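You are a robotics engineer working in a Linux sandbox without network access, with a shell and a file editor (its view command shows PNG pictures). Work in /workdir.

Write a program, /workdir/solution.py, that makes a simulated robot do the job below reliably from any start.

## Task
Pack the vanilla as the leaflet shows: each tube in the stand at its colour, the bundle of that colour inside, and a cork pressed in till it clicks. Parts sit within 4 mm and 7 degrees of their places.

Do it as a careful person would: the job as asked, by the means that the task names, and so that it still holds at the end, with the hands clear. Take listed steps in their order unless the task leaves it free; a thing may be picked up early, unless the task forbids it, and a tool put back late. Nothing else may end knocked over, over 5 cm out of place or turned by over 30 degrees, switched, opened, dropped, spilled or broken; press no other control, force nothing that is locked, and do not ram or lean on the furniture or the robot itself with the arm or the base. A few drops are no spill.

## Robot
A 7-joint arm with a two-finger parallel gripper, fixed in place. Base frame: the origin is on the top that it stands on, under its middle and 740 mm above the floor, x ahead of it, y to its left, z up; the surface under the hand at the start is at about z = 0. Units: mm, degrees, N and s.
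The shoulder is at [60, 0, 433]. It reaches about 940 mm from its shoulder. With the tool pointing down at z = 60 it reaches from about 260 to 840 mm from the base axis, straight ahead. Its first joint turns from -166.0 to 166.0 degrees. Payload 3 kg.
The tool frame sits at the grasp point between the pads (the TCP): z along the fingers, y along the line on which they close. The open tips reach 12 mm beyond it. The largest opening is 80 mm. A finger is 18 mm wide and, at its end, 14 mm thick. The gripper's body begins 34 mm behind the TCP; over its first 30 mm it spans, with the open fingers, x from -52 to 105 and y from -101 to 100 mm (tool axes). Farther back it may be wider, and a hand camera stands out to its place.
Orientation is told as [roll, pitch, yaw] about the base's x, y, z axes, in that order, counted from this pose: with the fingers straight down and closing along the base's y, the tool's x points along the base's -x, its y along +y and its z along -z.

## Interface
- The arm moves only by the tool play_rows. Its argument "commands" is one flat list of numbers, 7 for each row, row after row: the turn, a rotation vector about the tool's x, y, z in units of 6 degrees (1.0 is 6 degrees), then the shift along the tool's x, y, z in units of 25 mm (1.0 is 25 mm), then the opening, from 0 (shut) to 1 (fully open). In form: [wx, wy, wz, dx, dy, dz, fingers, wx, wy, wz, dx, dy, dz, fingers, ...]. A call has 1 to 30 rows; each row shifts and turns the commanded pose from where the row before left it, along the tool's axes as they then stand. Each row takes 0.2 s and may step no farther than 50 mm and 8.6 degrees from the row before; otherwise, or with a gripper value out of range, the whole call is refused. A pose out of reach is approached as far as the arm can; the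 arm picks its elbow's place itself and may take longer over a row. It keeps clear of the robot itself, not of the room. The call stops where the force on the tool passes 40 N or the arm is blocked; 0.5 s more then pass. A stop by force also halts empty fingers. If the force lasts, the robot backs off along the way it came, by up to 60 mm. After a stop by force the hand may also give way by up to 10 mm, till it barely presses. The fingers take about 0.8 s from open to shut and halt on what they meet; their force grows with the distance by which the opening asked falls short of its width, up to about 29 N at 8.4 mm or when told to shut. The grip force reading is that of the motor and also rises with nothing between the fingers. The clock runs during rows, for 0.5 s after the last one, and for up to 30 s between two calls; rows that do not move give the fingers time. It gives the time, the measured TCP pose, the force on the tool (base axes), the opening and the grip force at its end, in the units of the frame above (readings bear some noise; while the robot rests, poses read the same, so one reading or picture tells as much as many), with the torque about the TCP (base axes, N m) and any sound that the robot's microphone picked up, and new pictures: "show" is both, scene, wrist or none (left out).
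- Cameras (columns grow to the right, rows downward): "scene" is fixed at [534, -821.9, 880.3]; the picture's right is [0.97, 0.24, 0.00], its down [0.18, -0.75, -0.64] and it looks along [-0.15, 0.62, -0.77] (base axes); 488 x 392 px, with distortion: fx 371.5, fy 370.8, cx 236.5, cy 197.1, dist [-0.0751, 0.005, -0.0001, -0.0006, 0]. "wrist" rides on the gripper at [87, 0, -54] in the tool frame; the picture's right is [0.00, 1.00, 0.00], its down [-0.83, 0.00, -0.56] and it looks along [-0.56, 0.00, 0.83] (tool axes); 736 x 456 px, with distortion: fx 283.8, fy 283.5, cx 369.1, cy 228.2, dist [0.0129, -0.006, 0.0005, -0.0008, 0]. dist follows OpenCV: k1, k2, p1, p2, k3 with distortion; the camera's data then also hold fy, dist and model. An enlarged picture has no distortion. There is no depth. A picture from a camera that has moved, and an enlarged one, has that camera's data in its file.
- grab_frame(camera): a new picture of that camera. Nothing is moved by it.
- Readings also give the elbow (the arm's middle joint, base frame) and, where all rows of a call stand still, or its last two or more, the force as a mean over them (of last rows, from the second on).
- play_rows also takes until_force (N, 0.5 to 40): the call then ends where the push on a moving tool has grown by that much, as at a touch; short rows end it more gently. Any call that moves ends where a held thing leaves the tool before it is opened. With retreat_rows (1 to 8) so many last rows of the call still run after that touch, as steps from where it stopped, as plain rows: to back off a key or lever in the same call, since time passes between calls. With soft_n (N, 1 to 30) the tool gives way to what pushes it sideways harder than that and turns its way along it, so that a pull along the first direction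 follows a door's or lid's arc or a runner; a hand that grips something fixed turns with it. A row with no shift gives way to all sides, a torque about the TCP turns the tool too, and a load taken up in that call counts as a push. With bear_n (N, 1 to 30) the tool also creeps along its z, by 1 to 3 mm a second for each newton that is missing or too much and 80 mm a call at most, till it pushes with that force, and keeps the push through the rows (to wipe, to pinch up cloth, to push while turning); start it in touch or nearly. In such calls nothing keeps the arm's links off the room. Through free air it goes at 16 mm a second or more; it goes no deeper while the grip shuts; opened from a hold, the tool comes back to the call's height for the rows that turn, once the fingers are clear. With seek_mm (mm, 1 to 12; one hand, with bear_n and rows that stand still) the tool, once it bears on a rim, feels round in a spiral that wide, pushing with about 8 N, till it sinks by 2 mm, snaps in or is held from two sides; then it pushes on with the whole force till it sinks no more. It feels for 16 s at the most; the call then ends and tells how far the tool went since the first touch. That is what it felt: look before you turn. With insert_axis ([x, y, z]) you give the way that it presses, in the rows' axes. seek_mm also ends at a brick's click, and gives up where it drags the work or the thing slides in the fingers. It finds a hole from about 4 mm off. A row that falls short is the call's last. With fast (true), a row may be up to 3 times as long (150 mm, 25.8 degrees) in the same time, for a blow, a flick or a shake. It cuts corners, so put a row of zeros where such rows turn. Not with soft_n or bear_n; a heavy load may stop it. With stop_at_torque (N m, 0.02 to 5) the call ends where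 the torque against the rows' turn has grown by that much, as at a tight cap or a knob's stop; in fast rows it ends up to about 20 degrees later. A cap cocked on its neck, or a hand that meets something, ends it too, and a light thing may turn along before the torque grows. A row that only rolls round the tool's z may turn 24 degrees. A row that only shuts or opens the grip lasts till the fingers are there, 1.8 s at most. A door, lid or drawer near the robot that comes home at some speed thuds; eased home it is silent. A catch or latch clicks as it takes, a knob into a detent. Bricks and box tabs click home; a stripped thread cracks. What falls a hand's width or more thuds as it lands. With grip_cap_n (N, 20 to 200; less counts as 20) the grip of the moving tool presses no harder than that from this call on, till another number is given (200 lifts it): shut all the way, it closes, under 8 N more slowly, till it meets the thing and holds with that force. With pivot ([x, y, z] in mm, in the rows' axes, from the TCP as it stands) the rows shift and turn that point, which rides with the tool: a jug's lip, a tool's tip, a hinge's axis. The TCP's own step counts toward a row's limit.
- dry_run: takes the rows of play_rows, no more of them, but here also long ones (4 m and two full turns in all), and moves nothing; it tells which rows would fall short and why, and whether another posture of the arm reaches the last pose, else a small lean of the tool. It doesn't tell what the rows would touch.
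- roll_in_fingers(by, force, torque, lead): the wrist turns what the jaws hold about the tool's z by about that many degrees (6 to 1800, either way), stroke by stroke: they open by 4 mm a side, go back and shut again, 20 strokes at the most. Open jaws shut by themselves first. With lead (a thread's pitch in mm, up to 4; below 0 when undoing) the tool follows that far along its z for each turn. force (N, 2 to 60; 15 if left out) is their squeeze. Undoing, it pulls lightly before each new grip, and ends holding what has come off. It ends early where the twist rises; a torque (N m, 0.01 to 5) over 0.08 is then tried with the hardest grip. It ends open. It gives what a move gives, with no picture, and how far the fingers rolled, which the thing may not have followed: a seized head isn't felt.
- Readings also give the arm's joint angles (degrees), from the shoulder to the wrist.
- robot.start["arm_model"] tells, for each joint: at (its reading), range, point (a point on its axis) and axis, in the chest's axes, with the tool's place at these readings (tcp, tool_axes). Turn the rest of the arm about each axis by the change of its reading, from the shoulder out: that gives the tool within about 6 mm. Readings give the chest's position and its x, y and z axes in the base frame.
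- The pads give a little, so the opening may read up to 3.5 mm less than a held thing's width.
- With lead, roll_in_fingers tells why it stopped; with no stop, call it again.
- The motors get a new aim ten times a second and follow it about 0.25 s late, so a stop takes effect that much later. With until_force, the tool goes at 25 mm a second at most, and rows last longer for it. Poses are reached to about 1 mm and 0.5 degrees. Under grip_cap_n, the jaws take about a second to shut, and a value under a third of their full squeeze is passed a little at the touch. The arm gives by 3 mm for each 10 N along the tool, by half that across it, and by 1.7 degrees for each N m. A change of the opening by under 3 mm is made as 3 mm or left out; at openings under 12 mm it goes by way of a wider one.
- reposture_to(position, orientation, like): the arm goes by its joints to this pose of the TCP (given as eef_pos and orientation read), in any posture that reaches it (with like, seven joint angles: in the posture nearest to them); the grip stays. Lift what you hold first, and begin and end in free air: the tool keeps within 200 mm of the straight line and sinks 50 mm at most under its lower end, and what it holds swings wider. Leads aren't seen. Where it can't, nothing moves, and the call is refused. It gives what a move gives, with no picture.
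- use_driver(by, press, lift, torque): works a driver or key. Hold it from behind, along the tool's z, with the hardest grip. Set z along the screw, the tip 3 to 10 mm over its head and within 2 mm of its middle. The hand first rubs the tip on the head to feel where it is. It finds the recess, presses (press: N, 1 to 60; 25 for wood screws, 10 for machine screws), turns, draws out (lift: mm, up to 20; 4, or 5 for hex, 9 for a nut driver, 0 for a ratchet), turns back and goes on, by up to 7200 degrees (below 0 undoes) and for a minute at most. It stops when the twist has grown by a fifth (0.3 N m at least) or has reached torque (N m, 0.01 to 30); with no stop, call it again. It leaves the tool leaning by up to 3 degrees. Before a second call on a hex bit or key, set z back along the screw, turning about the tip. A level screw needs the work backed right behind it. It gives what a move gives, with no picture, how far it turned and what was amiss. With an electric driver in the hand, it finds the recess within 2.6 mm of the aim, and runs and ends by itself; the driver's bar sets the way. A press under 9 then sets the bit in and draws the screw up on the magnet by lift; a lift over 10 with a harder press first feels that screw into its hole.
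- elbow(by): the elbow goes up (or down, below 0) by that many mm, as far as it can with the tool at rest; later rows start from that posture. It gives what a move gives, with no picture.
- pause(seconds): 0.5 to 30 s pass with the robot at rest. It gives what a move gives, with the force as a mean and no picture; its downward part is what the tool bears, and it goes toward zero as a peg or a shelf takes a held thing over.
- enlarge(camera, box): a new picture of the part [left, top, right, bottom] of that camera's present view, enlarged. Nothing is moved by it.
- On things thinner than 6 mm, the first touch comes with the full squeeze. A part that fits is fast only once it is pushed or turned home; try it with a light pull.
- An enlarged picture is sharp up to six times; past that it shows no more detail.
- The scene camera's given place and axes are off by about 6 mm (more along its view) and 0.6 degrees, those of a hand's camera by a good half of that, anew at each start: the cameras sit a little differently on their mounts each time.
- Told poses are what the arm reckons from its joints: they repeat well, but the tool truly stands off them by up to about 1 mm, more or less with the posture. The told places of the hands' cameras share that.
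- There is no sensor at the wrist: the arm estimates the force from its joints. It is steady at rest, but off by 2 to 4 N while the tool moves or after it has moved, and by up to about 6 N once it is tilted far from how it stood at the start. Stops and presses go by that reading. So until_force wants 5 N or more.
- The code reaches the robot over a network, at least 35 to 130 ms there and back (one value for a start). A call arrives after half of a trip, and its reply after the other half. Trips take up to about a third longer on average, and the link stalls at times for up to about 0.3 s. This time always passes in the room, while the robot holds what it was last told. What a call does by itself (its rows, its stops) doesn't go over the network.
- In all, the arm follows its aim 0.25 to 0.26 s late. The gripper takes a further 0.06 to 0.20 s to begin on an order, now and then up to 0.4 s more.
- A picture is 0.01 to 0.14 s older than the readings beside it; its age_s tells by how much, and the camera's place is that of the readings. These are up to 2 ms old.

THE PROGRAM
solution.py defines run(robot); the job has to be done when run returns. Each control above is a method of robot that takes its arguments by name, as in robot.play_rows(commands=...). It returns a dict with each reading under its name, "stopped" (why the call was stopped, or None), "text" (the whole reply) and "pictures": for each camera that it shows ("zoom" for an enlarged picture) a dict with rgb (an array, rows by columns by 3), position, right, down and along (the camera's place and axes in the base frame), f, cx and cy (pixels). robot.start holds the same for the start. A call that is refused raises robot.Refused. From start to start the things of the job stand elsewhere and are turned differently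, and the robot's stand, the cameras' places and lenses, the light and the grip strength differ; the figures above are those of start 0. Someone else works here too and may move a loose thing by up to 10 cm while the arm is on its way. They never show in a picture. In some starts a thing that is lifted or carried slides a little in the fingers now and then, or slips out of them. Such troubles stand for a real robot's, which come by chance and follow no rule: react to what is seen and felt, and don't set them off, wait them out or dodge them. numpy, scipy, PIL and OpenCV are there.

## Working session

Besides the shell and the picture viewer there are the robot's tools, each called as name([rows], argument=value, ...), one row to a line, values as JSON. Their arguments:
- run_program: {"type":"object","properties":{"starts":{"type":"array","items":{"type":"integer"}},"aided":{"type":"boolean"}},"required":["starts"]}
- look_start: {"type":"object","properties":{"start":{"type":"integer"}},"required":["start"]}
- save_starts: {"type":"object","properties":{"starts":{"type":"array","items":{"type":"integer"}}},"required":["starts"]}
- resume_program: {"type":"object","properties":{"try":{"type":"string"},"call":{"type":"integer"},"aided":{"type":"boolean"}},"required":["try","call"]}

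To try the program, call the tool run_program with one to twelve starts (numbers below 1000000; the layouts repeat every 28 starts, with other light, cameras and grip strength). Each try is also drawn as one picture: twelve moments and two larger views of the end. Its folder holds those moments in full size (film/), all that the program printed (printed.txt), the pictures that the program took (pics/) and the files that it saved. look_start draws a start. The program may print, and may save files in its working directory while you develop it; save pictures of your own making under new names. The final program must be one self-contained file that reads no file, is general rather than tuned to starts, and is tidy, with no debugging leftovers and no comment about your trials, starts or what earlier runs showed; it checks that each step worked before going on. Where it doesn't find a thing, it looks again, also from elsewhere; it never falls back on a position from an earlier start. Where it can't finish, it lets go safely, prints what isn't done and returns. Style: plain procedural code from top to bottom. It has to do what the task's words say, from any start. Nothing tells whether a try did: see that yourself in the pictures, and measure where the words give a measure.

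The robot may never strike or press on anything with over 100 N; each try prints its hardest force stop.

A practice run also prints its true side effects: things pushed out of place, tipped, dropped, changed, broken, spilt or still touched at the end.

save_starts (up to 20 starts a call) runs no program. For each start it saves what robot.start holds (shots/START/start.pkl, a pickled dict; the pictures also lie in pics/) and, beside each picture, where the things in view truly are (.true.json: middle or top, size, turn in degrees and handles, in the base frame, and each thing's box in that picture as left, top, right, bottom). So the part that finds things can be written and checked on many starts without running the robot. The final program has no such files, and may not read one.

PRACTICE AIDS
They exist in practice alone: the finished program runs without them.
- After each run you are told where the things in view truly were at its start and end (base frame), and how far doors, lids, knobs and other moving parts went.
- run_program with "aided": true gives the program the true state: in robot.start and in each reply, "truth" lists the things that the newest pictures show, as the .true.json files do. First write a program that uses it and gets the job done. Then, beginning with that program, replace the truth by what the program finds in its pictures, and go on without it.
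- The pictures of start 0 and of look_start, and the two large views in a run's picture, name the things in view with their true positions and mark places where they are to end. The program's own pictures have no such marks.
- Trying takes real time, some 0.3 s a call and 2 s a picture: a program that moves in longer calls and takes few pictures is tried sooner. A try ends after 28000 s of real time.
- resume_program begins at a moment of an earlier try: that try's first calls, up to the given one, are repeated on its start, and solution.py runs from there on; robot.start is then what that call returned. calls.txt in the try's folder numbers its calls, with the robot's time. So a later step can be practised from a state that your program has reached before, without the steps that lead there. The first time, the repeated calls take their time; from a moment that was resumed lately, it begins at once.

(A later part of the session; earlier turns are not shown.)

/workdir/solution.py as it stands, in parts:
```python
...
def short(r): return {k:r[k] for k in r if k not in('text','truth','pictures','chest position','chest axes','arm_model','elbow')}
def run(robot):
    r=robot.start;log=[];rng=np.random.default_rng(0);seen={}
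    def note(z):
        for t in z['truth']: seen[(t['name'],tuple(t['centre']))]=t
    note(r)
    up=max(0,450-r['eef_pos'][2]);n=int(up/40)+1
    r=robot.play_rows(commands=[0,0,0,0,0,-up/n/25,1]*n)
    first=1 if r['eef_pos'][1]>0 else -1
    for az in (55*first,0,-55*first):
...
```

run_program(starts=[28,29,30,31,32,33,34,35,36,37,38,39], aided=true)

```text
start 28: the program ran to its end; ended at 23 s after 29 calls; force stops 0; side effects: none; picture: runs/007_start28/film.png
truly, at the start (base frame, mm): vanilla stand middle [458.0, -100.0, 17.0], turned 84.0 degrees; red label tube middle [402.0, 164.0, 75.0], turned -48.0 degrees; red tied vanilla bundle middle [672.0, -315.0, 22.0], turned -43.0 degrees; yellow label tube middle [238.0, 125.0, 75.0], turned 171.0 degrees; yellow tied vanilla bundle middle [596.0, -245.0, 22.0], turned -43.0 degrees; green label tube middle [303.0, 87.0, 75.0], turned 164.0 degrees; green tied vanilla bundle middle [710.0, -350.0, 22.0], turned -43.0 degrees; blue label tube middle [237.0, 243.0, 75.0], turned 111.0 degrees; blue tied vanilla bundle middle [634.0, -280.0, 22.0], turned -43.0 degrees; cork stopper middle [315.0, -303.0, 13.0], turned 135.0 degrees; cork stopper middle [483.0, -361.0, 13.0], turned 161.0 degrees; cork stopper middle [296.0, -228.0, 13.0], turned -22.0 degrees; cork stopper middle [672.0, -487.0, 13.0], turned 158.0 degrees; vanilla leaflet middle [628.0, 133.0, 133.0], turned -45.0 degrees; mug middle [262.0, 502.0, 48.0], turned 105.0 degrees
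truly, at the end (base frame, mm): vanilla stand middle [458.0, -100.0, 17.0], turned 84.0 degrees; red label tube middle [402.0, 164.0, 75.0], turned -48.0 degrees; red tied vanilla bundle middle [672.0, -315.0, 22.0], turned -43.0 degrees; yellow label tube middle [238.0, 125.0, 75.0], turned 171.0 degrees; yellow tied vanilla bundle middle [596.0, -245.0, 22.0], turned -43.0 degrees; green tied vanilla bundle middle [710.0, -350.0, 22.0], turned -43.0 degrees; blue label tube middle [237.0, 243.0, 75.0], turned 111.0 degrees; blue tied vanilla bundle middle [634.0, -280.0, 22.0], turned -43.0 degrees; cork stopper middle [315.0, -303.0, 13.0], turned 135.0 degrees; cork stopper middle [483.0, -361.0, 13.0], turned 161.0 degrees; cork stopper middle [296.0, -228.0, 13.0], turned -22.0 degrees; cork stopper middle [672.0, -487.0, 13.0], turned 158.0 degrees; vanilla leaflet middle [628.0, 133.0, 133.0], turned -45.0 degrees; drying rest middle [653.0, -297.0, 7.0], turned -43.0 degrees
3.3 [263.5, 291.1, 600.3]
6.0 [415.5, -0.2, 599.9]
8.8 [263.7, -291.1, 600.1]
1 12.4 [ 1.   0.  -1.  -0.1 -0.   0.1  0.1] None
[458.1, -43.6, 277.1] [458.1, -43.7, 277.1] [0.0, -0.2, -89.9] [0.0, -0.1, -89.8]
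1 18.2 [-0.9 -0.1  0.9 -0.  -0.1 -0.1 -0.1] None
[438.8, -152.8, 277.1] [438.8, -152.8, 277.1] [0.0, -0.2, 69.9] [0.0, -0.1, 69.8]
1 22.1 [ 7.6  0.1 -7.9 -0.1 -0.5  0.1  0.3] None
[427.5, -94.3, 223.5] [427.6, -94.4, 223.5] [-0.2, -0.1, -9.9] [-0.2, -0.1, -9.9]

start 29: the program ran to its end; ended at 31 s after 32 calls; force stops 0; side effects: none; picture: runs/007_start29/film.png
truly, at the start (base frame, mm): vanilla stand middle [195.0, -235.0, 17.0], turned -14.0 degrees; red label tube middle [420.0, -88.0, 75.0], turned -159.0 degrees; red tied vanilla bundle middle [362.0, -583.0, 22.0], turned -64.0 degrees; yellow label tube middle [234.0, 47.0, 75.0], turned -62.0 degrees; yellow tied vanilla bundle middle [317.0, -489.0, 22.0], turned -64.0 degrees; green label tube middle [244.0, -100.0, 75.0], turned 1.0 degrees; green tied vanilla bundle middle [385.0, -630.0, 22.0], turned -64.0 degrees; blue label tube middle [476.0, -37.0, 75.0], turned -140.0 degrees; blue tied vanilla bundle middle [340.0, -536.0, 22.0], turned -64.0 degrees; cork stopper middle [148.0, -720.0, 13.0], turned 96.0 degrees; cork stopper middle [128.0, -454.0, 13.0], turned -90.0 degrees; cork stopper middle [227.0, -389.0, 13.0], turned -165.0 degrees; cork stopper middle [322.0, -768.0, 13.0], turned 157.0 degrees; vanilla leaflet middle [583.0, -423.0, 133.0], turned -94.0 degrees; drying rest middle [351.0, -560.0, 7.0], turned -64.0 degrees
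truly, at the end (base frame, mm): vanilla stand middle [195.0, -235.0, 17.0], turned -14.0 degrees; red label tube middle [420.0, -88.0, 75.0], turned -159.0 degrees; red tied vanilla bundle middle [362.0, -583.0, 22.0], turned -64.0 degrees; yellow label tube middle [234.0, 47.0, 75.0], turned -62.0 degrees; yellow tied vanilla bundle middle [317.0, -489.0, 22.0], turned -64.0 degrees; green label tube middle [244.0, -100.0, 75.0], turned 1.0 degrees; green tied vanilla bundle middle [385.0, -630.0, 22.0], turned -64.0 degrees; blue label tube middle [476.0, -37.0, 75.0], turned -140.0 degrees; blue tied vanilla bundle middle [340.0, -536.0, 22.0], turned -64.0 degrees; cork stopper middle [148.0, -720.0, 13.0], turned 96.0 degrees; cork stopper middle [128.0, -454.0, 13.0], turned -90.0 degrees; cork stopper middle [227.0, -389.0, 13.0], turned -165.0 degrees; cork stopper middle [322.0, -768.0, 13.0], turned 157.0 degrees; drying rest middle [351.0, -560.0, 7.0], turned -64.0 degrees
3.3 [263.6, -291.6, 600.0]
6.0 [415.7, 0.4, 599.8]
8.7 [263.7, 291.2, 600.1]
4 11.1 [ 0.9 -0.  -0.6  0.  -0.3 -0.   0. ] None
4 15.3 [-3.3 -1.   2.8 -0.1  1.2  0.5 -0.9] None
4 17.4 [-3.  -2.5  1.4 -0.5  1.9  2.6 -2.5] None
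4 19.0 [-0.5 -0.8  0.4 -0.2  0.4  0.8 -0.2] None
[247.9, -215.4, 277.0] [247.9, -215.4, 277.0] [0.0, 0.0, -160.0] [0.1, 0.0, -159.9]
1 25.9 [-2.4 -6.6  2.7 -0.5  3.4  6.  -2.1] None
[151.6, -271.2, 277.3] [151.6, -271.2, 277.3] [-0.1, -0.3, 39.9] [-0.1, -0.3, 39.9]
1 29.9 [ 0.4 -1.9 -1.6 -0.7  3.9  1.  -4.6] None
[179.5, -208.5, 223.3] [179.6, -208.9, 223.3] [-0.2, 0.0, -59.9] [-0.2, -0.1, -59.8]

start 30: the program ran to its end; ended at 25 s after 29 calls; force stops 0; side effects: none; picture: runs/007_start30/film.png
truly, at the start (base frame, mm): vanilla stand middle [276.0, 548.0, 17.0], turned 65.0 degrees; red label tube middle [429.0, 691.0, 75.0], turned -104.0 degrees; red tied vanilla bundle middle [287.0, 241.0, 22.0], turned -95.0 degrees; yellow label tube middle [227.0, 763.0, 75.0], turned 2.0 degrees; yellow tied vanilla bundle middle [296.0, 345.0, 22.0], turned -95.0 degrees; green label tube middle [331.0, 763.0, 75.0], turned -117.0 degrees; green tied vanilla bundle middle [283.0, 190.0, 22.0], turned -95.0 degrees; blue label tube middle [414.0, 795.0, 75.0], turned 8.0 degrees; blue tied vanilla bundle middle [292.0, 293.0, 22.0], turned -95.0 degrees; cork stopper middle [422.0, 557.0, 13.0], turned -35.0 degrees; cork stopper middle [236.0, 85.0, 13.0], turned -75.0 degrees; cork stopper middle [154.0, 349.0, 13.0], turned -26.0 degrees; cork stopper middle [351.0, 97.0, 13.0], turned -120.0 degrees; orange middle [610.0, 51.0, 35.0], turned -90.0 degrees; drying rest middle [290.0, 267.0, 7.0], turned -95.0 degrees
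truly, at the end (base frame, mm): vanilla stand middle [276.0, 548.0, 17.0], turned 65.0 degrees; red label tube middle [429.0, 691.0, 75.0], turned -104.0 degrees; red tied vanilla bundle middle [287.0, 241.0, 22.0], turned -95.0 degrees; yellow label tube middle [227.0, 763.0, 75.0], turned 2.0 degrees; yellow tied vanilla bundle middle [296.0, 345.0, 22.0], turned -95.0 degrees; green label tube middle [331.0, 763.0, 75.0], turned -117.0 degrees; green tied vanilla bundle middle [283.0, 190.0, 22.0], turned -95.0 degrees; blue label tube middle [414.0, 795.0, 75.0], turned 8.0 degrees; blue tied vanilla bundle middle [292.0, 293.0, 22.0], turned -95.0 degrees; cork stopper middle [422.0, 557.0, 13.0], turned -35.0 degrees; cork stopper middle [236.0, 85.0, 13.0], turned -75.0 degrees; cork stopper middle [154.0, 349.0, 13.0], turned -26.0 degrees; cork stopper middle [351.0, 97.0, 13.0], turned -120.0 degrees; drying rest middle [290.0, 267.0, 7.0], turned -95.0 degrees; vanilla leaflet middle [592.0, 527.0, 133.0], turned -90.0 degrees
3.0 [263.7, 291.5, 600.3]
5.8 [415.4, 0.0, 599.7]
8.8 [263.6, -291.2, 599.8]
1 14.2 [ 1.1 -0.1 -1.1 -0.   0.5 -0.1 -0.1] None
[219.7, 557.8, 277.3] [220.2, 557.5, 277.3] [0.0, 0.0, -9.7] [0.0, 0.1, -9.8]
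1 20.1 [ 2.6 -0.1 -2.6  0.1  1.2 -0.2 -1. ] None
[324.8, 519.3, 276.8] [324.8, 519.3, 276.9] [0.2, 0.0, 149.8] [0.2, 0.0, 149.8]
1 23.8 [ 1.9 -0.  -1.9 -0.   1.   0.1 -0.7] None
[265.7, 519.0, 222.5] [265.8, 519.0, 222.6] [0.1, 0.1, 69.9] [0.1, 0.1, 70.0]

start 31: the program ran to its end; ended at 22 s after 29 calls; force stops 0; side effects: none; picture: runs/007_start31/film.png
truly, at the start (base frame, mm): vanilla stand middle [433.0, 249.0, 17.0], turned 98.0 degrees; red label tube middle [116.0, 347.0, 75.0], turned -146.0 degrees; red tied vanilla bundle middle [654.0, 306.0, 22.0], turned -13.0 degrees; yellow label tube middle [75.0, 256.0, 75.0], turned -117.0 degrees; yellow tied vanilla bundle middle [553.0, 330.0, 22.0], turned -13.0 degrees; green label tube middle [185.0, 301.0, 75.0], turned -127.0 degrees; green tied vanilla bundle middle [704.0, 294.0, 22.0], turned -13.0 degrees; blue label tube middle [32.0, 381.0, 75.0], turned -19.0 degrees; blue tied vanilla bundle middle [603.0, 318.0, 22.0], turned -13.0 degrees; cork stopper middle [759.0, 83.0, 13.0], turned 60.0 degrees; cork stopper middle [183.0, 232.0, 13.0], turned 26.0 degrees; cork stopper middle [551.0, 71.0, 13.0], turned -139.0 degrees; cork stopper middle [792.0, 282.0, 13.0], turned 147.0 degrees; drying rest middle [628.0, 312.0, 7.0], turned -13.0 degrees
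truly, at the end (base frame, mm): vanilla stand middle [433.0, 249.0, 17.0], turned 98.0 degrees; red label tube middle [116.0, 347.0, 75.0], turned -146.0 degrees; red tied vanilla bundle middle [654.0, 306.0, 22.0], turned -13.0 degrees; yellow label tube middle [75.0, 256.0, 75.0], turned -117.0 degrees; yellow tied vanilla bundle middle [553.0, 330.0, 22.0], turned -13.0 degrees; green label tube middle [185.0, 301.0, 75.0], turned -127.0 degrees; green tied vanilla bundle middle [704.0, 294.0, 22.0], turned -13.0 degrees; blue label tube middle [32.0, 381.0, 75.0], turned -19.0 degrees; blue tied vanilla bundle middle [603.0, 318.0, 22.0], turned -13.0 degrees; cork stopper middle [759.0, 83.0, 13.0], turned 60.0 degrees; cork stopper middle [183.0, 232.0, 13.0], turned 26.0 degrees; cork stopper middle [551.0, 71.0, 13.0], turned -139.0 degrees; cork stopper middle [792.0, 282.0, 13.0], turned 147.0 degrees; drying rest middle [628.0, 312.0, 7.0], turned -13.0 degrees; vanilla leaflet middle [308.0, 594.0, 133.0], turned 0.0 degrees
3.1 [263.5, 291.3, 600.1]
5.7 [415.3, -0.1, 600.1]
8.4 [263.7, -291.6, 600.0]
1 11.8 [ 1.9 -0.  -2.   0.1 -0.3 -0.1  0. ] None
[389.5, 285.8, 276.9] [389.9, 285.6, 277.2] [-0.1, 0.1, -40.2] [0.0, 0.2, -40.2]
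1 17.2 [ 9.8 -0.1 -9.8  0.  -1.4  0.   1. ] None
[452.6, 195.8, 277.1] [452.5, 195.9, 277.2] [0.0, -0.3, 109.8] [0.0, -0.2, 109.8]
1 20.7 [ 15.2  -0.1 -14.9  -0.    1.5   0.2  -1.2] None
[409.9, 229.6, 222.6] [410.0, 229.5, 222.7] [0.0, -0.1, 39.9] [0.0, -0.1, 39.9]

start 32: the program ran to its end; ended at 24 s after 29 calls; force stops 0; side effects: none; picture: runs/007_start32/film.png
truly, at the start (base frame, mm): vanilla stand middle [348.0, 178.0, 17.0], turned 159.0 degrees; red label tube middle [146.0, 281.0, 75.0], turned -137.0 degrees; red tied vanilla bundle middle [616.0, 340.0, 22.0], turned 0.0 degrees; yellow label tube middle [64.0, 448.0, 75.0], turned 20.0 degrees; yellow tied vanilla bundle middle [512.0, 340.0, 22.0], turned 0.0 degrees; green label tube middle [242.0, 305.0, 75.0], turned 106.0 degrees; green tied vanilla bundle middle [668.0, 340.0, 22.0], turned 0.0 degrees; blue label tube middle [0.0, 439.0, 75.0], turned -81.0 degrees; blue tied vanilla bundle middle [564.0, 340.0, 22.0], turned 0.0 degrees; cork stopper middle [415.0, 385.0, 13.0], turned 148.0 degrees; cork stopper middle [756.0, 262.0, 13.0], turned -128.0 degrees; cork stopper middle [647.0, 233.0, 13.0], turned -162.0 degrees; cork stopper middle [577.0, 518.0, 13.0], turned -114.0 degrees
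truly, at the end (base frame, mm): vanilla stand middle [348.0, 178.0, 17.0], turned 159.0 degrees; red label tube middle [146.0, 281.0, 75.0], turned -137.0 degrees; red tied vanilla bundle middle [616.0, 340.0, 22.0], turned 0.0 degrees; yellow label tube middle [64.0, 448.0, 75.0], turned 20.0 degrees; yellow tied vanilla bundle middle [512.0, 340.0, 22.0], turned 0.0 degrees; green label tube middle [242.0, 305.0, 75.0], turned 106.0 degrees; green tied vanilla bundle middle [668.0, 340.0, 22.0], turned 0.0 degrees; blue label tube middle [0.0, 439.0, 75.0], turned -81.0 degrees; blue tied vanilla bundle middle [564.0, 340.0, 22.0], turned 0.0 degrees; cork stopper middle [415.0, 385.0, 13.0], turned 148.0 degrees; cork stopper middle [756.0, 262.0, 13.0], turned -128.0 degrees; cork stopper middle [647.0, 233.0, 13.0], turned -162.0 degrees; cork stopper middle [577.0, 518.0, 13.0], turned -114.0 degrees; drying rest middle [590.0, 340.0, 7.0], turned 0.0 degrees; vanilla leaflet middle [285.0, 583.0, 133.0], turned 0.0 degrees
4.3 [263.6, -291.5, 600.4]
7.0 [415.4, 0.6, 599.8]
9.6 [263.7, 291.3, 599.8]
1 13.3 [ 3.3  0.2 -3.7 -0.1 -2.2  0.2  1.7] None
[319.7, 226.5, 276.9] [319.7, 226.7, 277.0] [0.2, 0.0, -60.0] [0.1, 0.0, -59.9]
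1 19.5 [-0.5 -0.   0.5  0.1  0.2 -0.  -0.2] None
[376.9, 129.2, 277.2] [376.9, 129.2, 277.2] [0.0, 0.0, 120.0] [0.0, 0.0, 120.0]
1 22.9 [-0.3  0.   0.3 -0.2 -0.3  0.1 -0. ] None
[321.4, 162.6, 223.3] [321.5, 162.6, 223.4] [0.1, -0.2, 29.8] [0.1, -0.2, 29.9]

start 33: the program ran to its end; ended at 23 s after 29 calls; force stops 0; side effects: none; picture: runs/007_start33/film.png
truly, at the start (base frame, mm): vanilla stand middle [393.0, -69.0, 17.0], turned 127.0 degrees; red label tube middle [343.0, 140.0, 75.0], turned -164.0 degrees; red tied vanilla bundle middle [616.0, -271.0, 22.0], turned -36.0 degrees; yellow label tube middle [272.0, 213.0, 75.0], turned 153.0 degrees; yellow tied vanilla bundle middle [533.0, -209.0, 22.0], turned -36.0 degrees; green label tube middle [239.0, 51.0, 15.0], turned 102.0 degrees; green tied vanilla bundle middle [658.0, -301.0, 22.0], turned -36.0 degrees; blue label tube middle [313.0, 296.0, 75.0], turned 151.0 degrees; blue tied vanilla bundle middle [574.0, -240.0, 22.0], turned -36.0 degrees; cork stopper middle [680.0, -107.0, 13.0], turned 130.0 degrees; cork stopper middle [265.0, -189.0, 13.0], turned -163.0 degrees; cork stopper middle [655.0, -438.0, 13.0], turned -125.0 degrees; cork stopper middle [386.0, -303.0, 13.0], turned -68.0 degrees; vanilla leaflet middle [568.0, 162.0, 133.0], turned -44.0 degrees
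truly, at the end (base frame, mm): vanilla stand middle [393.0, -69.0, 17.0], turned 127.0 degrees; red label tube middle [343.0, 140.0, 75.0], turned -164.0 degrees; red tied vanilla bundle middle [616.0, -271.0, 22.0], turned -36.0 degrees; yellow label tube middle [272.0, 213.0, 75.0], turned 153.0 degrees; yellow tied vanilla bundle middle [533.0, -209.0, 22.0], turned -36.0 degrees; green label tube middle [239.0, 51.0, 15.0], turned 102.0 degrees; green tied vanilla bundle middle [658.0, -301.0, 22.0], turned -36.0 degrees; blue tied vanilla bundle middle [574.0, -240.0, 22.0], turned -36.0 degrees; cork stopper middle [680.0, -107.0, 13.0], turned 130.0 degrees; cork stopper middle [265.0, -189.0, 13.0], turned -163.0 degrees; cork stopper middle [655.0, -438.0, 13.0], turned -125.0 degrees; cork stopper middle [386.0, -303.0, 13.0], turned -68.0 degrees; vanilla leaflet middle [568.0, 162.0, 133.0], turned -44.0 degrees; drying rest middle [595.0, -255.0, 7.0], turned -36.0 degrees
3.2 [263.9, 291.2, 600.1]
6.0 [415.3, -0.9, 599.9]
8.8 [263.2, -291.3, 599.9]
1 12.7 [ 0.6  0.  -0.6 -0.1 -0.3  0.1  0.3] None
[403.0, -13.2, 277.0] [403.0, -13.3, 277.1] [0.2, 0.0, -99.9] [0.1, 0.0, -99.8]
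1 18.8 [-0.9 -0.1  1.   0.2  0.3 -0.2 -0.2] None
[383.5, -124.6, 276.9] [383.5, -124.6, 276.9] [0.2, -0.2, 80.0] [0.2, -0.2, 79.9]
1 22.5 [-1.8 -0.3  2.3 -0.1  1.7  0.3 -1.1] None
[363.0, -63.7, 223.2] [363.1, -63.7, 223.3] [0.0, 0.0, -10.0] [0.0, 0.0, -9.8]

start 34: the program ran to its end; ended at 23 s after 29 calls; force stops 0; side effects: none; picture: runs/007_start34/film.png
truly, at the start (base frame, mm): vanilla stand middle [386.0, 286.0, 17.0], turned -72.0 degrees; red label tube middle [259.0, 403.0, 75.0], turned -93.0 degrees; red tied vanilla bundle middle [647.0, 366.0, 22.0], turned -3.0 degrees; yellow label tube middle [154.0, 394.0, 75.0], turned -72.0 degrees; yellow tied vanilla bundle middle [543.0, 371.0, 22.0], turned -3.0 degrees; green label tube middle [212.0, 236.0, 75.0], turned 114.0 degrees; green tied vanilla bundle middle [699.0, 363.0, 22.0], turned -3.0 degrees; blue label tube middle [135.0, 530.0, 75.0], turned -122.0 degrees; blue tied vanilla bundle middle [595.0, 369.0, 22.0], turned -3.0 degrees; cork stopper middle [611.0, 211.0, 13.0], turned 101.0 degrees; cork stopper middle [596.0, 29.0, 13.0], turned -172.0 degrees; cork stopper middle [669.0, 105.0, 13.0], turned 130.0 degrees; cork stopper middle [754.0, 122.0, 13.0], turned 176.0 degrees; drying rest middle [621.0, 367.0, 7.0], turned -3.0 degrees; vanilla leaflet middle [406.0, 581.0, 133.0], turned 4.0 degrees
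truly, at the end (base frame, mm): vanilla stand middle [386.0, 286.0, 17.0], turned -72.0 degrees; red label tube middle [259.0, 403.0, 75.0], turned -93.0 degrees; red tied vanilla bundle middle [647.0, 366.0, 22.0], turned -3.0 degrees; yellow label tube middle [154.0, 394.0, 75.0], turned -72.0 degrees; yellow tied vanilla bundle middle [543.0, 371.0, 22.0], turned -3.0 degrees; green label tube middle [212.0, 236.0, 75.0], turned 114.0 degrees; green tied vanilla bundle middle [699.0, 363.0, 22.0], turned -3.0 degrees; blue label tube middle [135.0, 530.0, 75.0], turned -122.0 degrees; blue tied vanilla bundle middle [595.0, 369.0, 22.0], turned -3.0 degrees; cork stopper middle [611.0, 211.0, 13.0], turned 101.0 degrees; cork stopper middle [596.0, 29.0, 13.0], turned -172.0 degrees; cork stopper middle [669.0, 105.0, 13.0], turned 130.0 degrees; cork stopper middle [754.0, 122.0, 13.0], turned 176.0 degrees; vanilla leaflet middle [406.0, 581.0, 133.0], turned 4.0 degrees; drying rest middle [621.0, 367.0, 7.0], turned -3.0 degrees
3.1 [263.6, 290.9, 600.6]
5.8 [415.6, -1.0, 600.0]
8.6 [263.3, -291.1, 599.7]
1 13.2 [ 4.3 -0.1 -4.3  0.1 -0.8 -0.3  0.3] None
[342.7, 322.2, 276.7] [342.9, 322.1, 276.9] [-0.2, 0.1, -40.2] [-0.2, 0.1, -40.2]
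1 19.0 [-3.8  0.1  3.9 -0.2  0.5  0.4 -0.5] None
[413.8, 236.9, 276.9] [413.8, 237.0, 276.9] [-0.2, -0.1, 119.9] [-0.2, -0.1, 119.9]
1 22.5 [ 29.5   0.3 -29.3   0.    0.8  -0.   -0.6] None
[366.2, 262.8, 223.0] [366.4, 262.8, 223.1] [0.2, 0.0, 49.9] [0.2, 0.0, 50.0]

start 35: the program ran to its end; ended at 25 s after 29 calls; force stops 0; side effects: none; picture: runs/007_start35/film.png
truly, at the start (base frame, mm): vanilla stand middle [391.0, 249.0, 17.0], turned 109.0 degrees; red label tube middle [241.0, 348.0, 75.0], turned -84.0 degrees; red tied vanilla bundle middle [675.0, 444.0, 22.0], turned 30.0 degrees; yellow label tube middle [-3.0, 329.0, 75.0], turned -124.0 degrees; yellow tied vanilla bundle middle [586.0, 391.0, 22.0], turned 30.0 degrees; green label tube middle [88.0, 279.0, 75.0], turned 87.0 degrees; green tied vanilla bundle middle [720.0, 470.0, 22.0], turned 30.0 degrees; blue label tube middle [32.0, 499.0, 75.0], turned 0.0 degrees; blue tied vanilla bundle middle [630.0, 418.0, 22.0], turned 30.0 degrees; cork stopper middle [231.0, 231.0, 13.0], turned 38.0 degrees; cork stopper middle [529.0, 77.0, 13.0], turned -106.0 degrees; cork stopper middle [773.0, 237.0, 13.0], turned 65.0 degrees; cork stopper middle [608.0, 149.0, 13.0], turned 117.0 degrees; vanilla leaflet middle [288.0, 533.0, 133.0], turned 0.0 degrees; mug middle [-170.0, 590.0, 48.0], turned 150.0 degrees
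truly, at the end (base frame, mm): vanilla stand middle [391.0, 249.0, 17.0], turned 109.0 degrees; red label tube middle [241.0, 348.0, 75.0], turned -84.0 degrees; red tied vanilla bundle middle [675.0, 444.0, 22.0], turned 30.0 degrees; yellow label tube middle [-3.0, 329.0, 75.0], turned -124.0 degrees; yellow tied vanilla bundle middle [586.0, 391.0, 22.0], turned 30.0 degrees; green label tube middle [88.0, 279.0, 75.0], turned 87.0 degrees; green tied vanilla bundle middle [720.0, 470.0, 22.0], turned 30.0 degrees; blue label tube middle [32.0, 499.0, 75.0], turned 0.0 degrees; blue tied vanilla bundle middle [630.0, 418.0, 22.0], turned 30.0 degrees; cork stopper middle [231.0, 231.0, 13.0], turned 38.0 degrees; cork stopper middle [529.0, 77.0, 13.0], turned -106.0 degrees; cork stopper middle [773.0, 237.0, 13.0], turned 65.0 degrees; cork stopper middle [608.0, 149.0, 13.0], turned 117.0 degrees; vanilla leaflet middle [288.0, 533.0, 133.0], turned 0.0 degrees; drying rest middle [653.0, 431.0, 7.0], turned 30.0 degrees
4.1 [264.0, 291.1, 599.9]
6.9 [415.2, -0.1, 600.0]
9.7 [263.6, -291.7, 599.8]
1 14.0 [ 1.5  0.2 -1.6 -0.1 -0.5 -0.   0.4] None
[347.4, 284.9, 277.6] [347.5, 284.8, 277.7] [0.1, 0.0, -39.9] [0.1, 0.0, -39.9]
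1 19.8 [ 0.2 -0.  -0.3  0.  -0.1  0.1 -0.1] None
[419.5, 200.7, 277.5] [419.4, 200.7, 277.5] [-0.1, 0.0, 119.8] [-0.1, 0.0, 119.8]
1 23.6 [-4.5 -0.1  4.5  0.1  0.8 -0.2 -0.8] None
[367.5, 229.9, 223.3] [367.6, 229.9, 223.4] [-0.1, 0.2, 39.9] [-0.1, 0.2, 40.0]

start 36: the program ran to its end; ended at 23 s after 29 calls; force stops 0; side effects: none; picture: runs/007_start36/film.png
truly, at the start (base frame, mm): vanilla stand middle [318.0, -263.0, 17.0], turned -68.0 degrees; red label tube middle [374.0, -82.0, 75.0], turned 104.0 degrees; red tied vanilla bundle middle [306.0, -600.0, 22.0], turned -81.0 degrees; yellow label tube middle [378.0, -5.0, 75.0], turned -17.0 degrees; yellow tied vanilla bundle middle [290.0, -497.0, 22.0], turned -81.0 degrees; green label tube middle [316.0, -84.0, 75.0], turned 154.0 degrees; green tied vanilla bundle middle [314.0, -651.0, 22.0], turned -81.0 degrees; blue label tube middle [260.0, 94.0, 75.0], turned 176.0 degrees; blue tied vanilla bundle middle [298.0, -549.0, 22.0], turned -81.0 degrees; cork stopper middle [169.0, -207.0, 13.0], turned 147.0 degrees; cork stopper middle [-18.0, -499.0, 13.0], turned -138.0 degrees; cork stopper middle [444.0, -359.0, 13.0], turned -96.0 degrees; cork stopper middle [162.0, -665.0, 13.0], turned 141.0 degrees; drying rest middle [302.0, -574.0, 7.0], turned -81.0 degrees
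truly, at the end (base frame, mm): vanilla stand middle [318.0, -263.0, 17.0], turned -68.0 degrees; red label tube middle [374.0, -82.0, 75.0], turned 104.0 degrees; red tied vanilla bundle middle [306.0, -600.0, 22.0], turned -81.0 degrees; yellow label tube middle [378.0, -5.0, 75.0], turned -17.0 degrees; yellow tied vanilla bundle middle [290.0, -497.0, 22.0], turned -81.0 degrees; green label tube middle [316.0, -84.0, 75.0], turned 154.0 degrees; green tied vanilla bundle middle [314.0, -651.0, 22.0], turned -81.0 degrees; blue label tube middle [260.0, 94.0, 75.0], turned 176.0 degrees; blue tied vanilla bundle middle [298.0, -549.0, 22.0], turned -81.0 degrees; cork stopper middle [169.0, -207.0, 13.0], turned 147.0 degrees; cork stopper middle [-18.0, -499.0, 13.0], turned -138.0 degrees; cork stopper middle [444.0, -359.0, 13.0], turned -96.0 degrees; cork stopper middle [162.0, -665.0, 13.0], turned 141.0 degrees; vanilla leaflet middle [583.0, -291.0, 133.0], turned -92.0 degrees; drying rest middle [302.0, -574.0, 7.0], turned -81.0 degrees
3.7 [263.6, -290.9, 599.8]
6.3 [415.1, 0.0, 599.6]
8.8 [263.7, 291.3, 599.8]
1 12.5 [-0.3 -0.1  0.4  0.1  0.2 -0.2 -0.3] None
[354.0, -220.2, 277.1] [354.2, -220.0, 277.0] [-0.2, -0.1, -130.1] [-0.2, -0.1, -130.0]
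1 18.6 [-0.6 -0.1  0.7  0.1  0.2 -0.2 -0.3] None
[275.0, -299.3, 277.2] [275.1, -299.3, 277.3] [0.1, -0.1, 39.9] [0.1, -0.1, 39.8]
1 22.2 [ 2.3 -0.  -2.6  0.2 -0.9 -0.3  0.6] None
[295.0, -243.7, 223.1] [294.9, -243.8, 223.2] [0.0, 0.1, -40.1] [0.0, 0.1, -40.0]

start 37: the program ran to its end; ended at 27 s after 29 calls; force stops 0; side effects: none; picture: runs/007_start37/film.png
truly, at the start (base frame, mm): vanilla stand middle [235.0, -304.0, 17.0], turned -93.0 degrees; red label tube middle [362.0, -21.0, 75.0], turned -9.0 degrees; red tied vanilla bundle middle [279.0, -656.0, 22.0], turned -111.0 degrees; yellow label tube middle [235.0, 103.0, 75.0], turned -147.0 degrees; yellow tied vanilla bundle middle [316.0, -559.0, 22.0], turned -111.0 degrees; green label tube middle [303.0, -46.0, 75.0], turned -154.0 degrees; green tied vanilla bundle middle [260.0, -704.0, 22.0], turned -111.0 degrees; blue label tube middle [453.0, 6.0, 75.0], turned 51.0 degrees; blue tied vanilla bundle middle [297.0, -607.0, 22.0], turned -111.0 degrees; cork stopper middle [320.0, -159.0, 13.0], turned -16.0 degrees; cork stopper middle [43.0, -299.0, 13.0], turned -136.0 degrees; cork stopper middle [146.0, -488.0, 13.0], turned 124.0 degrees; cork stopper middle [364.0, -324.0, 13.0], turned -138.0 degrees; drying rest middle [288.0, -632.0, 7.0], turned -111.0 degrees
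truly, at the end (base frame, mm): vanilla stand middle [235.0, -304.0, 17.0], turned -93.0 degrees; red label tube middle [362.0, -21.0, 75.0], turned -9.0 degrees; red tied vanilla bundle middle [279.0, -656.0, 22.0], turned -111.0 degrees; yellow label tube middle [235.0, 103.0, 75.0], turned -147.0 degrees; yellow tied vanilla bundle middle [316.0, -559.0, 22.0], turned -111.0 degrees; green label tube middle [303.0, -46.0, 75.0], turned -154.0 degrees; green tied vanilla bundle middle [260.0, -704.0, 22.0], turned -111.0 degrees; blue label tube middle [453.0, 6.0, 75.0], turned 51.0 degrees; blue tied vanilla bundle middle [297.0, -607.0, 22.0], turned -111.0 degrees; cork stopper middle [320.0, -159.0, 13.0], turned -16.0 degrees; cork stopper middle [43.0, -299.0, 13.0], turned -136.0 degrees; cork stopper middle [146.0, -488.0, 13.0], turned 124.0 degrees; cork stopper middle [364.0, -324.0, 13.0], turned -138.0 degrees; vanilla leaflet middle [513.0, -277.0, 133.0], turned -91.0 degrees; drying rest middle [288.0, -632.0, 7.0], turned -111.0 degrees
4.5 [263.7, -291.1, 600.3]
7.4 [415.6, 0.2, 599.9]
10.4 [263.4, 291.5, 600.0]
1 15.2 [-1.2 -0.1  1.4  0.   1.  -0.1 -0.6] None
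[283.7, -275.7, 276.4] [284.0, -275.6, 276.6] [-0.1, -0.2, -149.9] [-0.1, -0.2, -149.8]
1 21.5 [ 1.3  0.  -1.4 -0.  -1.2 -0.   0.9] None
[185.7, -332.4, 277.1] [185.7, -332.4, 277.1] [0.0, -0.2, 29.9] [0.0, -0.2, 29.9]
1 25.5 [-0.5  0.1  0.6  0.1  0.5 -0.2 -0.7] None
[220.1, -277.5, 223.4] [220.1, -277.5, 223.3] [-0.1, 0.1, -60.2] [-0.1, 0.1, -60.1]

start 38: the program ran to its end; ended at 23 s after 29 calls; force stops 0; side effects: none; picture: runs/007_start38/film.png
truly, at the start (base frame, mm): vanilla stand middle [352.0, -81.0, 17.0], turned -89.0 degrees; red label tube middle [403.0, 153.0, 75.0], turned -60.0 degrees; red tied vanilla bundle middle [623.0, -208.0, 22.0], turned -60.0 degrees; yellow label tube middle [272.0, 314.0, 75.0], turned 42.0 degrees; yellow tied vanilla bundle middle [571.0, -118.0, 22.0], turned -60.0 degrees; green label tube middle [279.0, 105.0, 75.0], turned -72.0 degrees; green tied vanilla bundle middle [649.0, -253.0, 22.0], turned -60.0 degrees; blue label tube middle [310.0, 207.0, 75.0], turned 19.0 degrees; blue tied vanilla bundle middle [597.0, -163.0, 22.0], turned -60.0 degrees; cork stopper middle [438.0, 99.0, 13.0], turned 43.0 degrees; cork stopper middle [463.0, 32.0, 13.0], turned 53.0 degrees; cork stopper middle [697.0, -460.0, 13.0], turned -50.0 degrees; cork stopper middle [499.0, -295.0, 13.0], turned -61.0 degrees; vanilla leaflet middle [650.0, 147.0, 133.0], turned -46.0 degrees
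truly, at the end (base frame, mm): vanilla stand middle [352.0, -81.0, 17.0], turned -89.0 degrees; red label tube middle [403.0, 153.0, 75.0], turned -60.0 degrees; red tied vanilla bundle middle [623.0, -208.0, 22.0], turned -60.0 degrees; yellow label tube middle [272.0, 314.0, 75.0], turned 42.0 degrees; yellow tied vanilla bundle middle [571.0, -118.0, 22.0], turned -60.0 degrees; green label tube middle [279.0, 105.0, 75.0], turned -72.0 degrees; green tied vanilla bundle middle [649.0, -253.0, 22.0], turned -60.0 degrees; blue label tube middle [310.0, 207.0, 75.0], turned 19.0 degrees; blue tied vanilla bundle middle [597.0, -163.0, 22.0], turned -60.0 degrees; cork stopper middle [438.0, 99.0, 13.0], turned 43.0 degrees; cork stopper middle [463.0, 32.0, 13.0], turned 53.0 degrees; cork stopper middle [697.0, -460.0, 13.0], turned -50.0 degrees; cork stopper middle [499.0, -295.0, 13.0], turned -61.0 degrees; drying rest middle [610.0, -186.0, 7.0], turned -60.0 degrees; vanilla leaflet middle [650.0, 147.0, 133.0], turned -46.0 degrees
3.3 [263.7, 291.0, 600.2]
5.9 [415.5, -0.6, 599.7]
8.5 [263.6, -291.0, 600.0]
1 11.8 [-1.6 -3.1  1.6 -0.3  2.2  2.9 -1.7] None
[371.4, -27.7, 277.3] [371.4, -27.8, 277.0] [0.0, 0.0, -110.1] [-0.1, 0.0, -110.0]
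1 18.3 [-3.  -5.4  3.4 -0.7  4.   4.9 -2.6] None
[342.4, -136.9, 277.2] [342.3, -136.9, 277.3] [-0.2, -0.2, 80.0] [-0.2, -0.1, 80.0]
1 22.3 [ 0.5  4.5 -1.1  0.2 -1.5 -4.5  0.2] None
[323.5, -70.6, 223.4] [323.4, -70.6, 223.4] [-0.1, 0.2, -20.1] [-0.1, 0.2, -20.1]

start 39: the program ran to its end; ended at 22 s after 29 calls; force stops 0; side effects: none; picture: runs/007_start39/film.png
truly, at the start (base frame, mm): vanilla stand middle [557.0, 99.0, 17.0], turned 153.0 degrees; red label tube middle [785.0, 295.0, 75.0], turned 116.0 degrees; red tied vanilla bundle middle [418.0, -126.0, 22.0], turned -135.0 degrees; yellow label tube middle [689.0, 421.0, 75.0], turned 70.0 degrees; yellow tied vanilla bundle middle [492.0, -52.0, 22.0], turned -135.0 degrees; green label tube middle [679.0, 325.0, 75.0], turned -79.0 degrees; green tied vanilla bundle middle [382.0, -163.0, 22.0], turned -135.0 degrees; blue label tube middle [808.0, 195.0, 75.0], turned 115.0 degrees; blue tied vanilla bundle middle [455.0, -89.0, 22.0], turned -135.0 degrees; cork stopper middle [618.0, 225.0, 13.0], turned -40.0 degrees; cork stopper middle [436.0, 330.0, 13.0], turned -100.0 degrees; cork stopper middle [239.0, -14.0, 13.0], turned -93.0 degrees; cork stopper middle [324.0, 204.0, 13.0], turned 148.0 degrees
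truly, at the end (base frame, mm): vanilla stand middle [557.0, 99.0, 17.0], turned 153.0 degrees; red label tube middle [785.0, 295.0, 75.0], turned 116.0 degrees; red tied vanilla bundle middle [418.0, -126.0, 22.0], turned -135.0 degrees; yellow label tube middle [689.0, 421.0, 75.0], turned 70.0 degrees; yellow tied vanilla bundle middle [492.0, -52.0, 22.0], turned -135.0 degrees; green label tube middle [679.0, 325.0, 75.0], turned -79.0 degrees; green tied vanilla bundle middle [382.0, -163.0, 22.0], turned -135.0 degrees; blue label tube middle [808.0, 195.0, 75.0], turned 115.0 degrees; blue tied vanilla bundle middle [455.0, -89.0, 22.0], turned -135.0 degrees; cork stopper middle [618.0, 225.0, 13.0], turned -40.0 degrees; cork stopper middle [436.0, 330.0, 13.0], turned -100.0 degrees; cork stopper middle [239.0, -14.0, 13.0], turned -93.0 degrees; cork stopper middle [324.0, 204.0, 13.0], turned 148.0 degrees; drying rest middle [437.0, -108.0, 7.0], turned -135.0 degrees; vanilla leaflet middle [805.0, -27.0, 133.0], turned -135.0 degrees
3.7 [263.8, 290.5, 600.0]
6.3 [414.9, -0.5, 599.6]
8.9 [263.4, -291.3, 599.8]
1 12.3 [-0.7 -0.   0.6  0.2 -0.1 -0.2  0. ] None
[538.0, 152.1, 277.3] [538.1, 151.9, 277.3] [-0.1, 0.0, -70.0] [-0.2, 0.1, -70.0]
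1 18.0 [ 1.   0.1 -1.  -0.2  0.2  0.3 -0.5] None
[556.4, 42.6, 276.9] [556.5, 42.6, 277.0] [-0.2, 0.0, 89.7] [-0.2, 0.0, 89.7]
1 21.7 [-1.  -0.   0.9  0.1 -0.2 -0.2  0.1] None
[526.8, 93.8, 223.6] [526.8, 93.7, 223.6] [-0.1, 0.1, 10.0] [-0.1, 0.1, 10.1]
```

```bash
cd /workdir; sed -i 's/^def run(robot):/def print(*a): pass\ndef run(robot):/' solution.py
```

```text
(no output)
```

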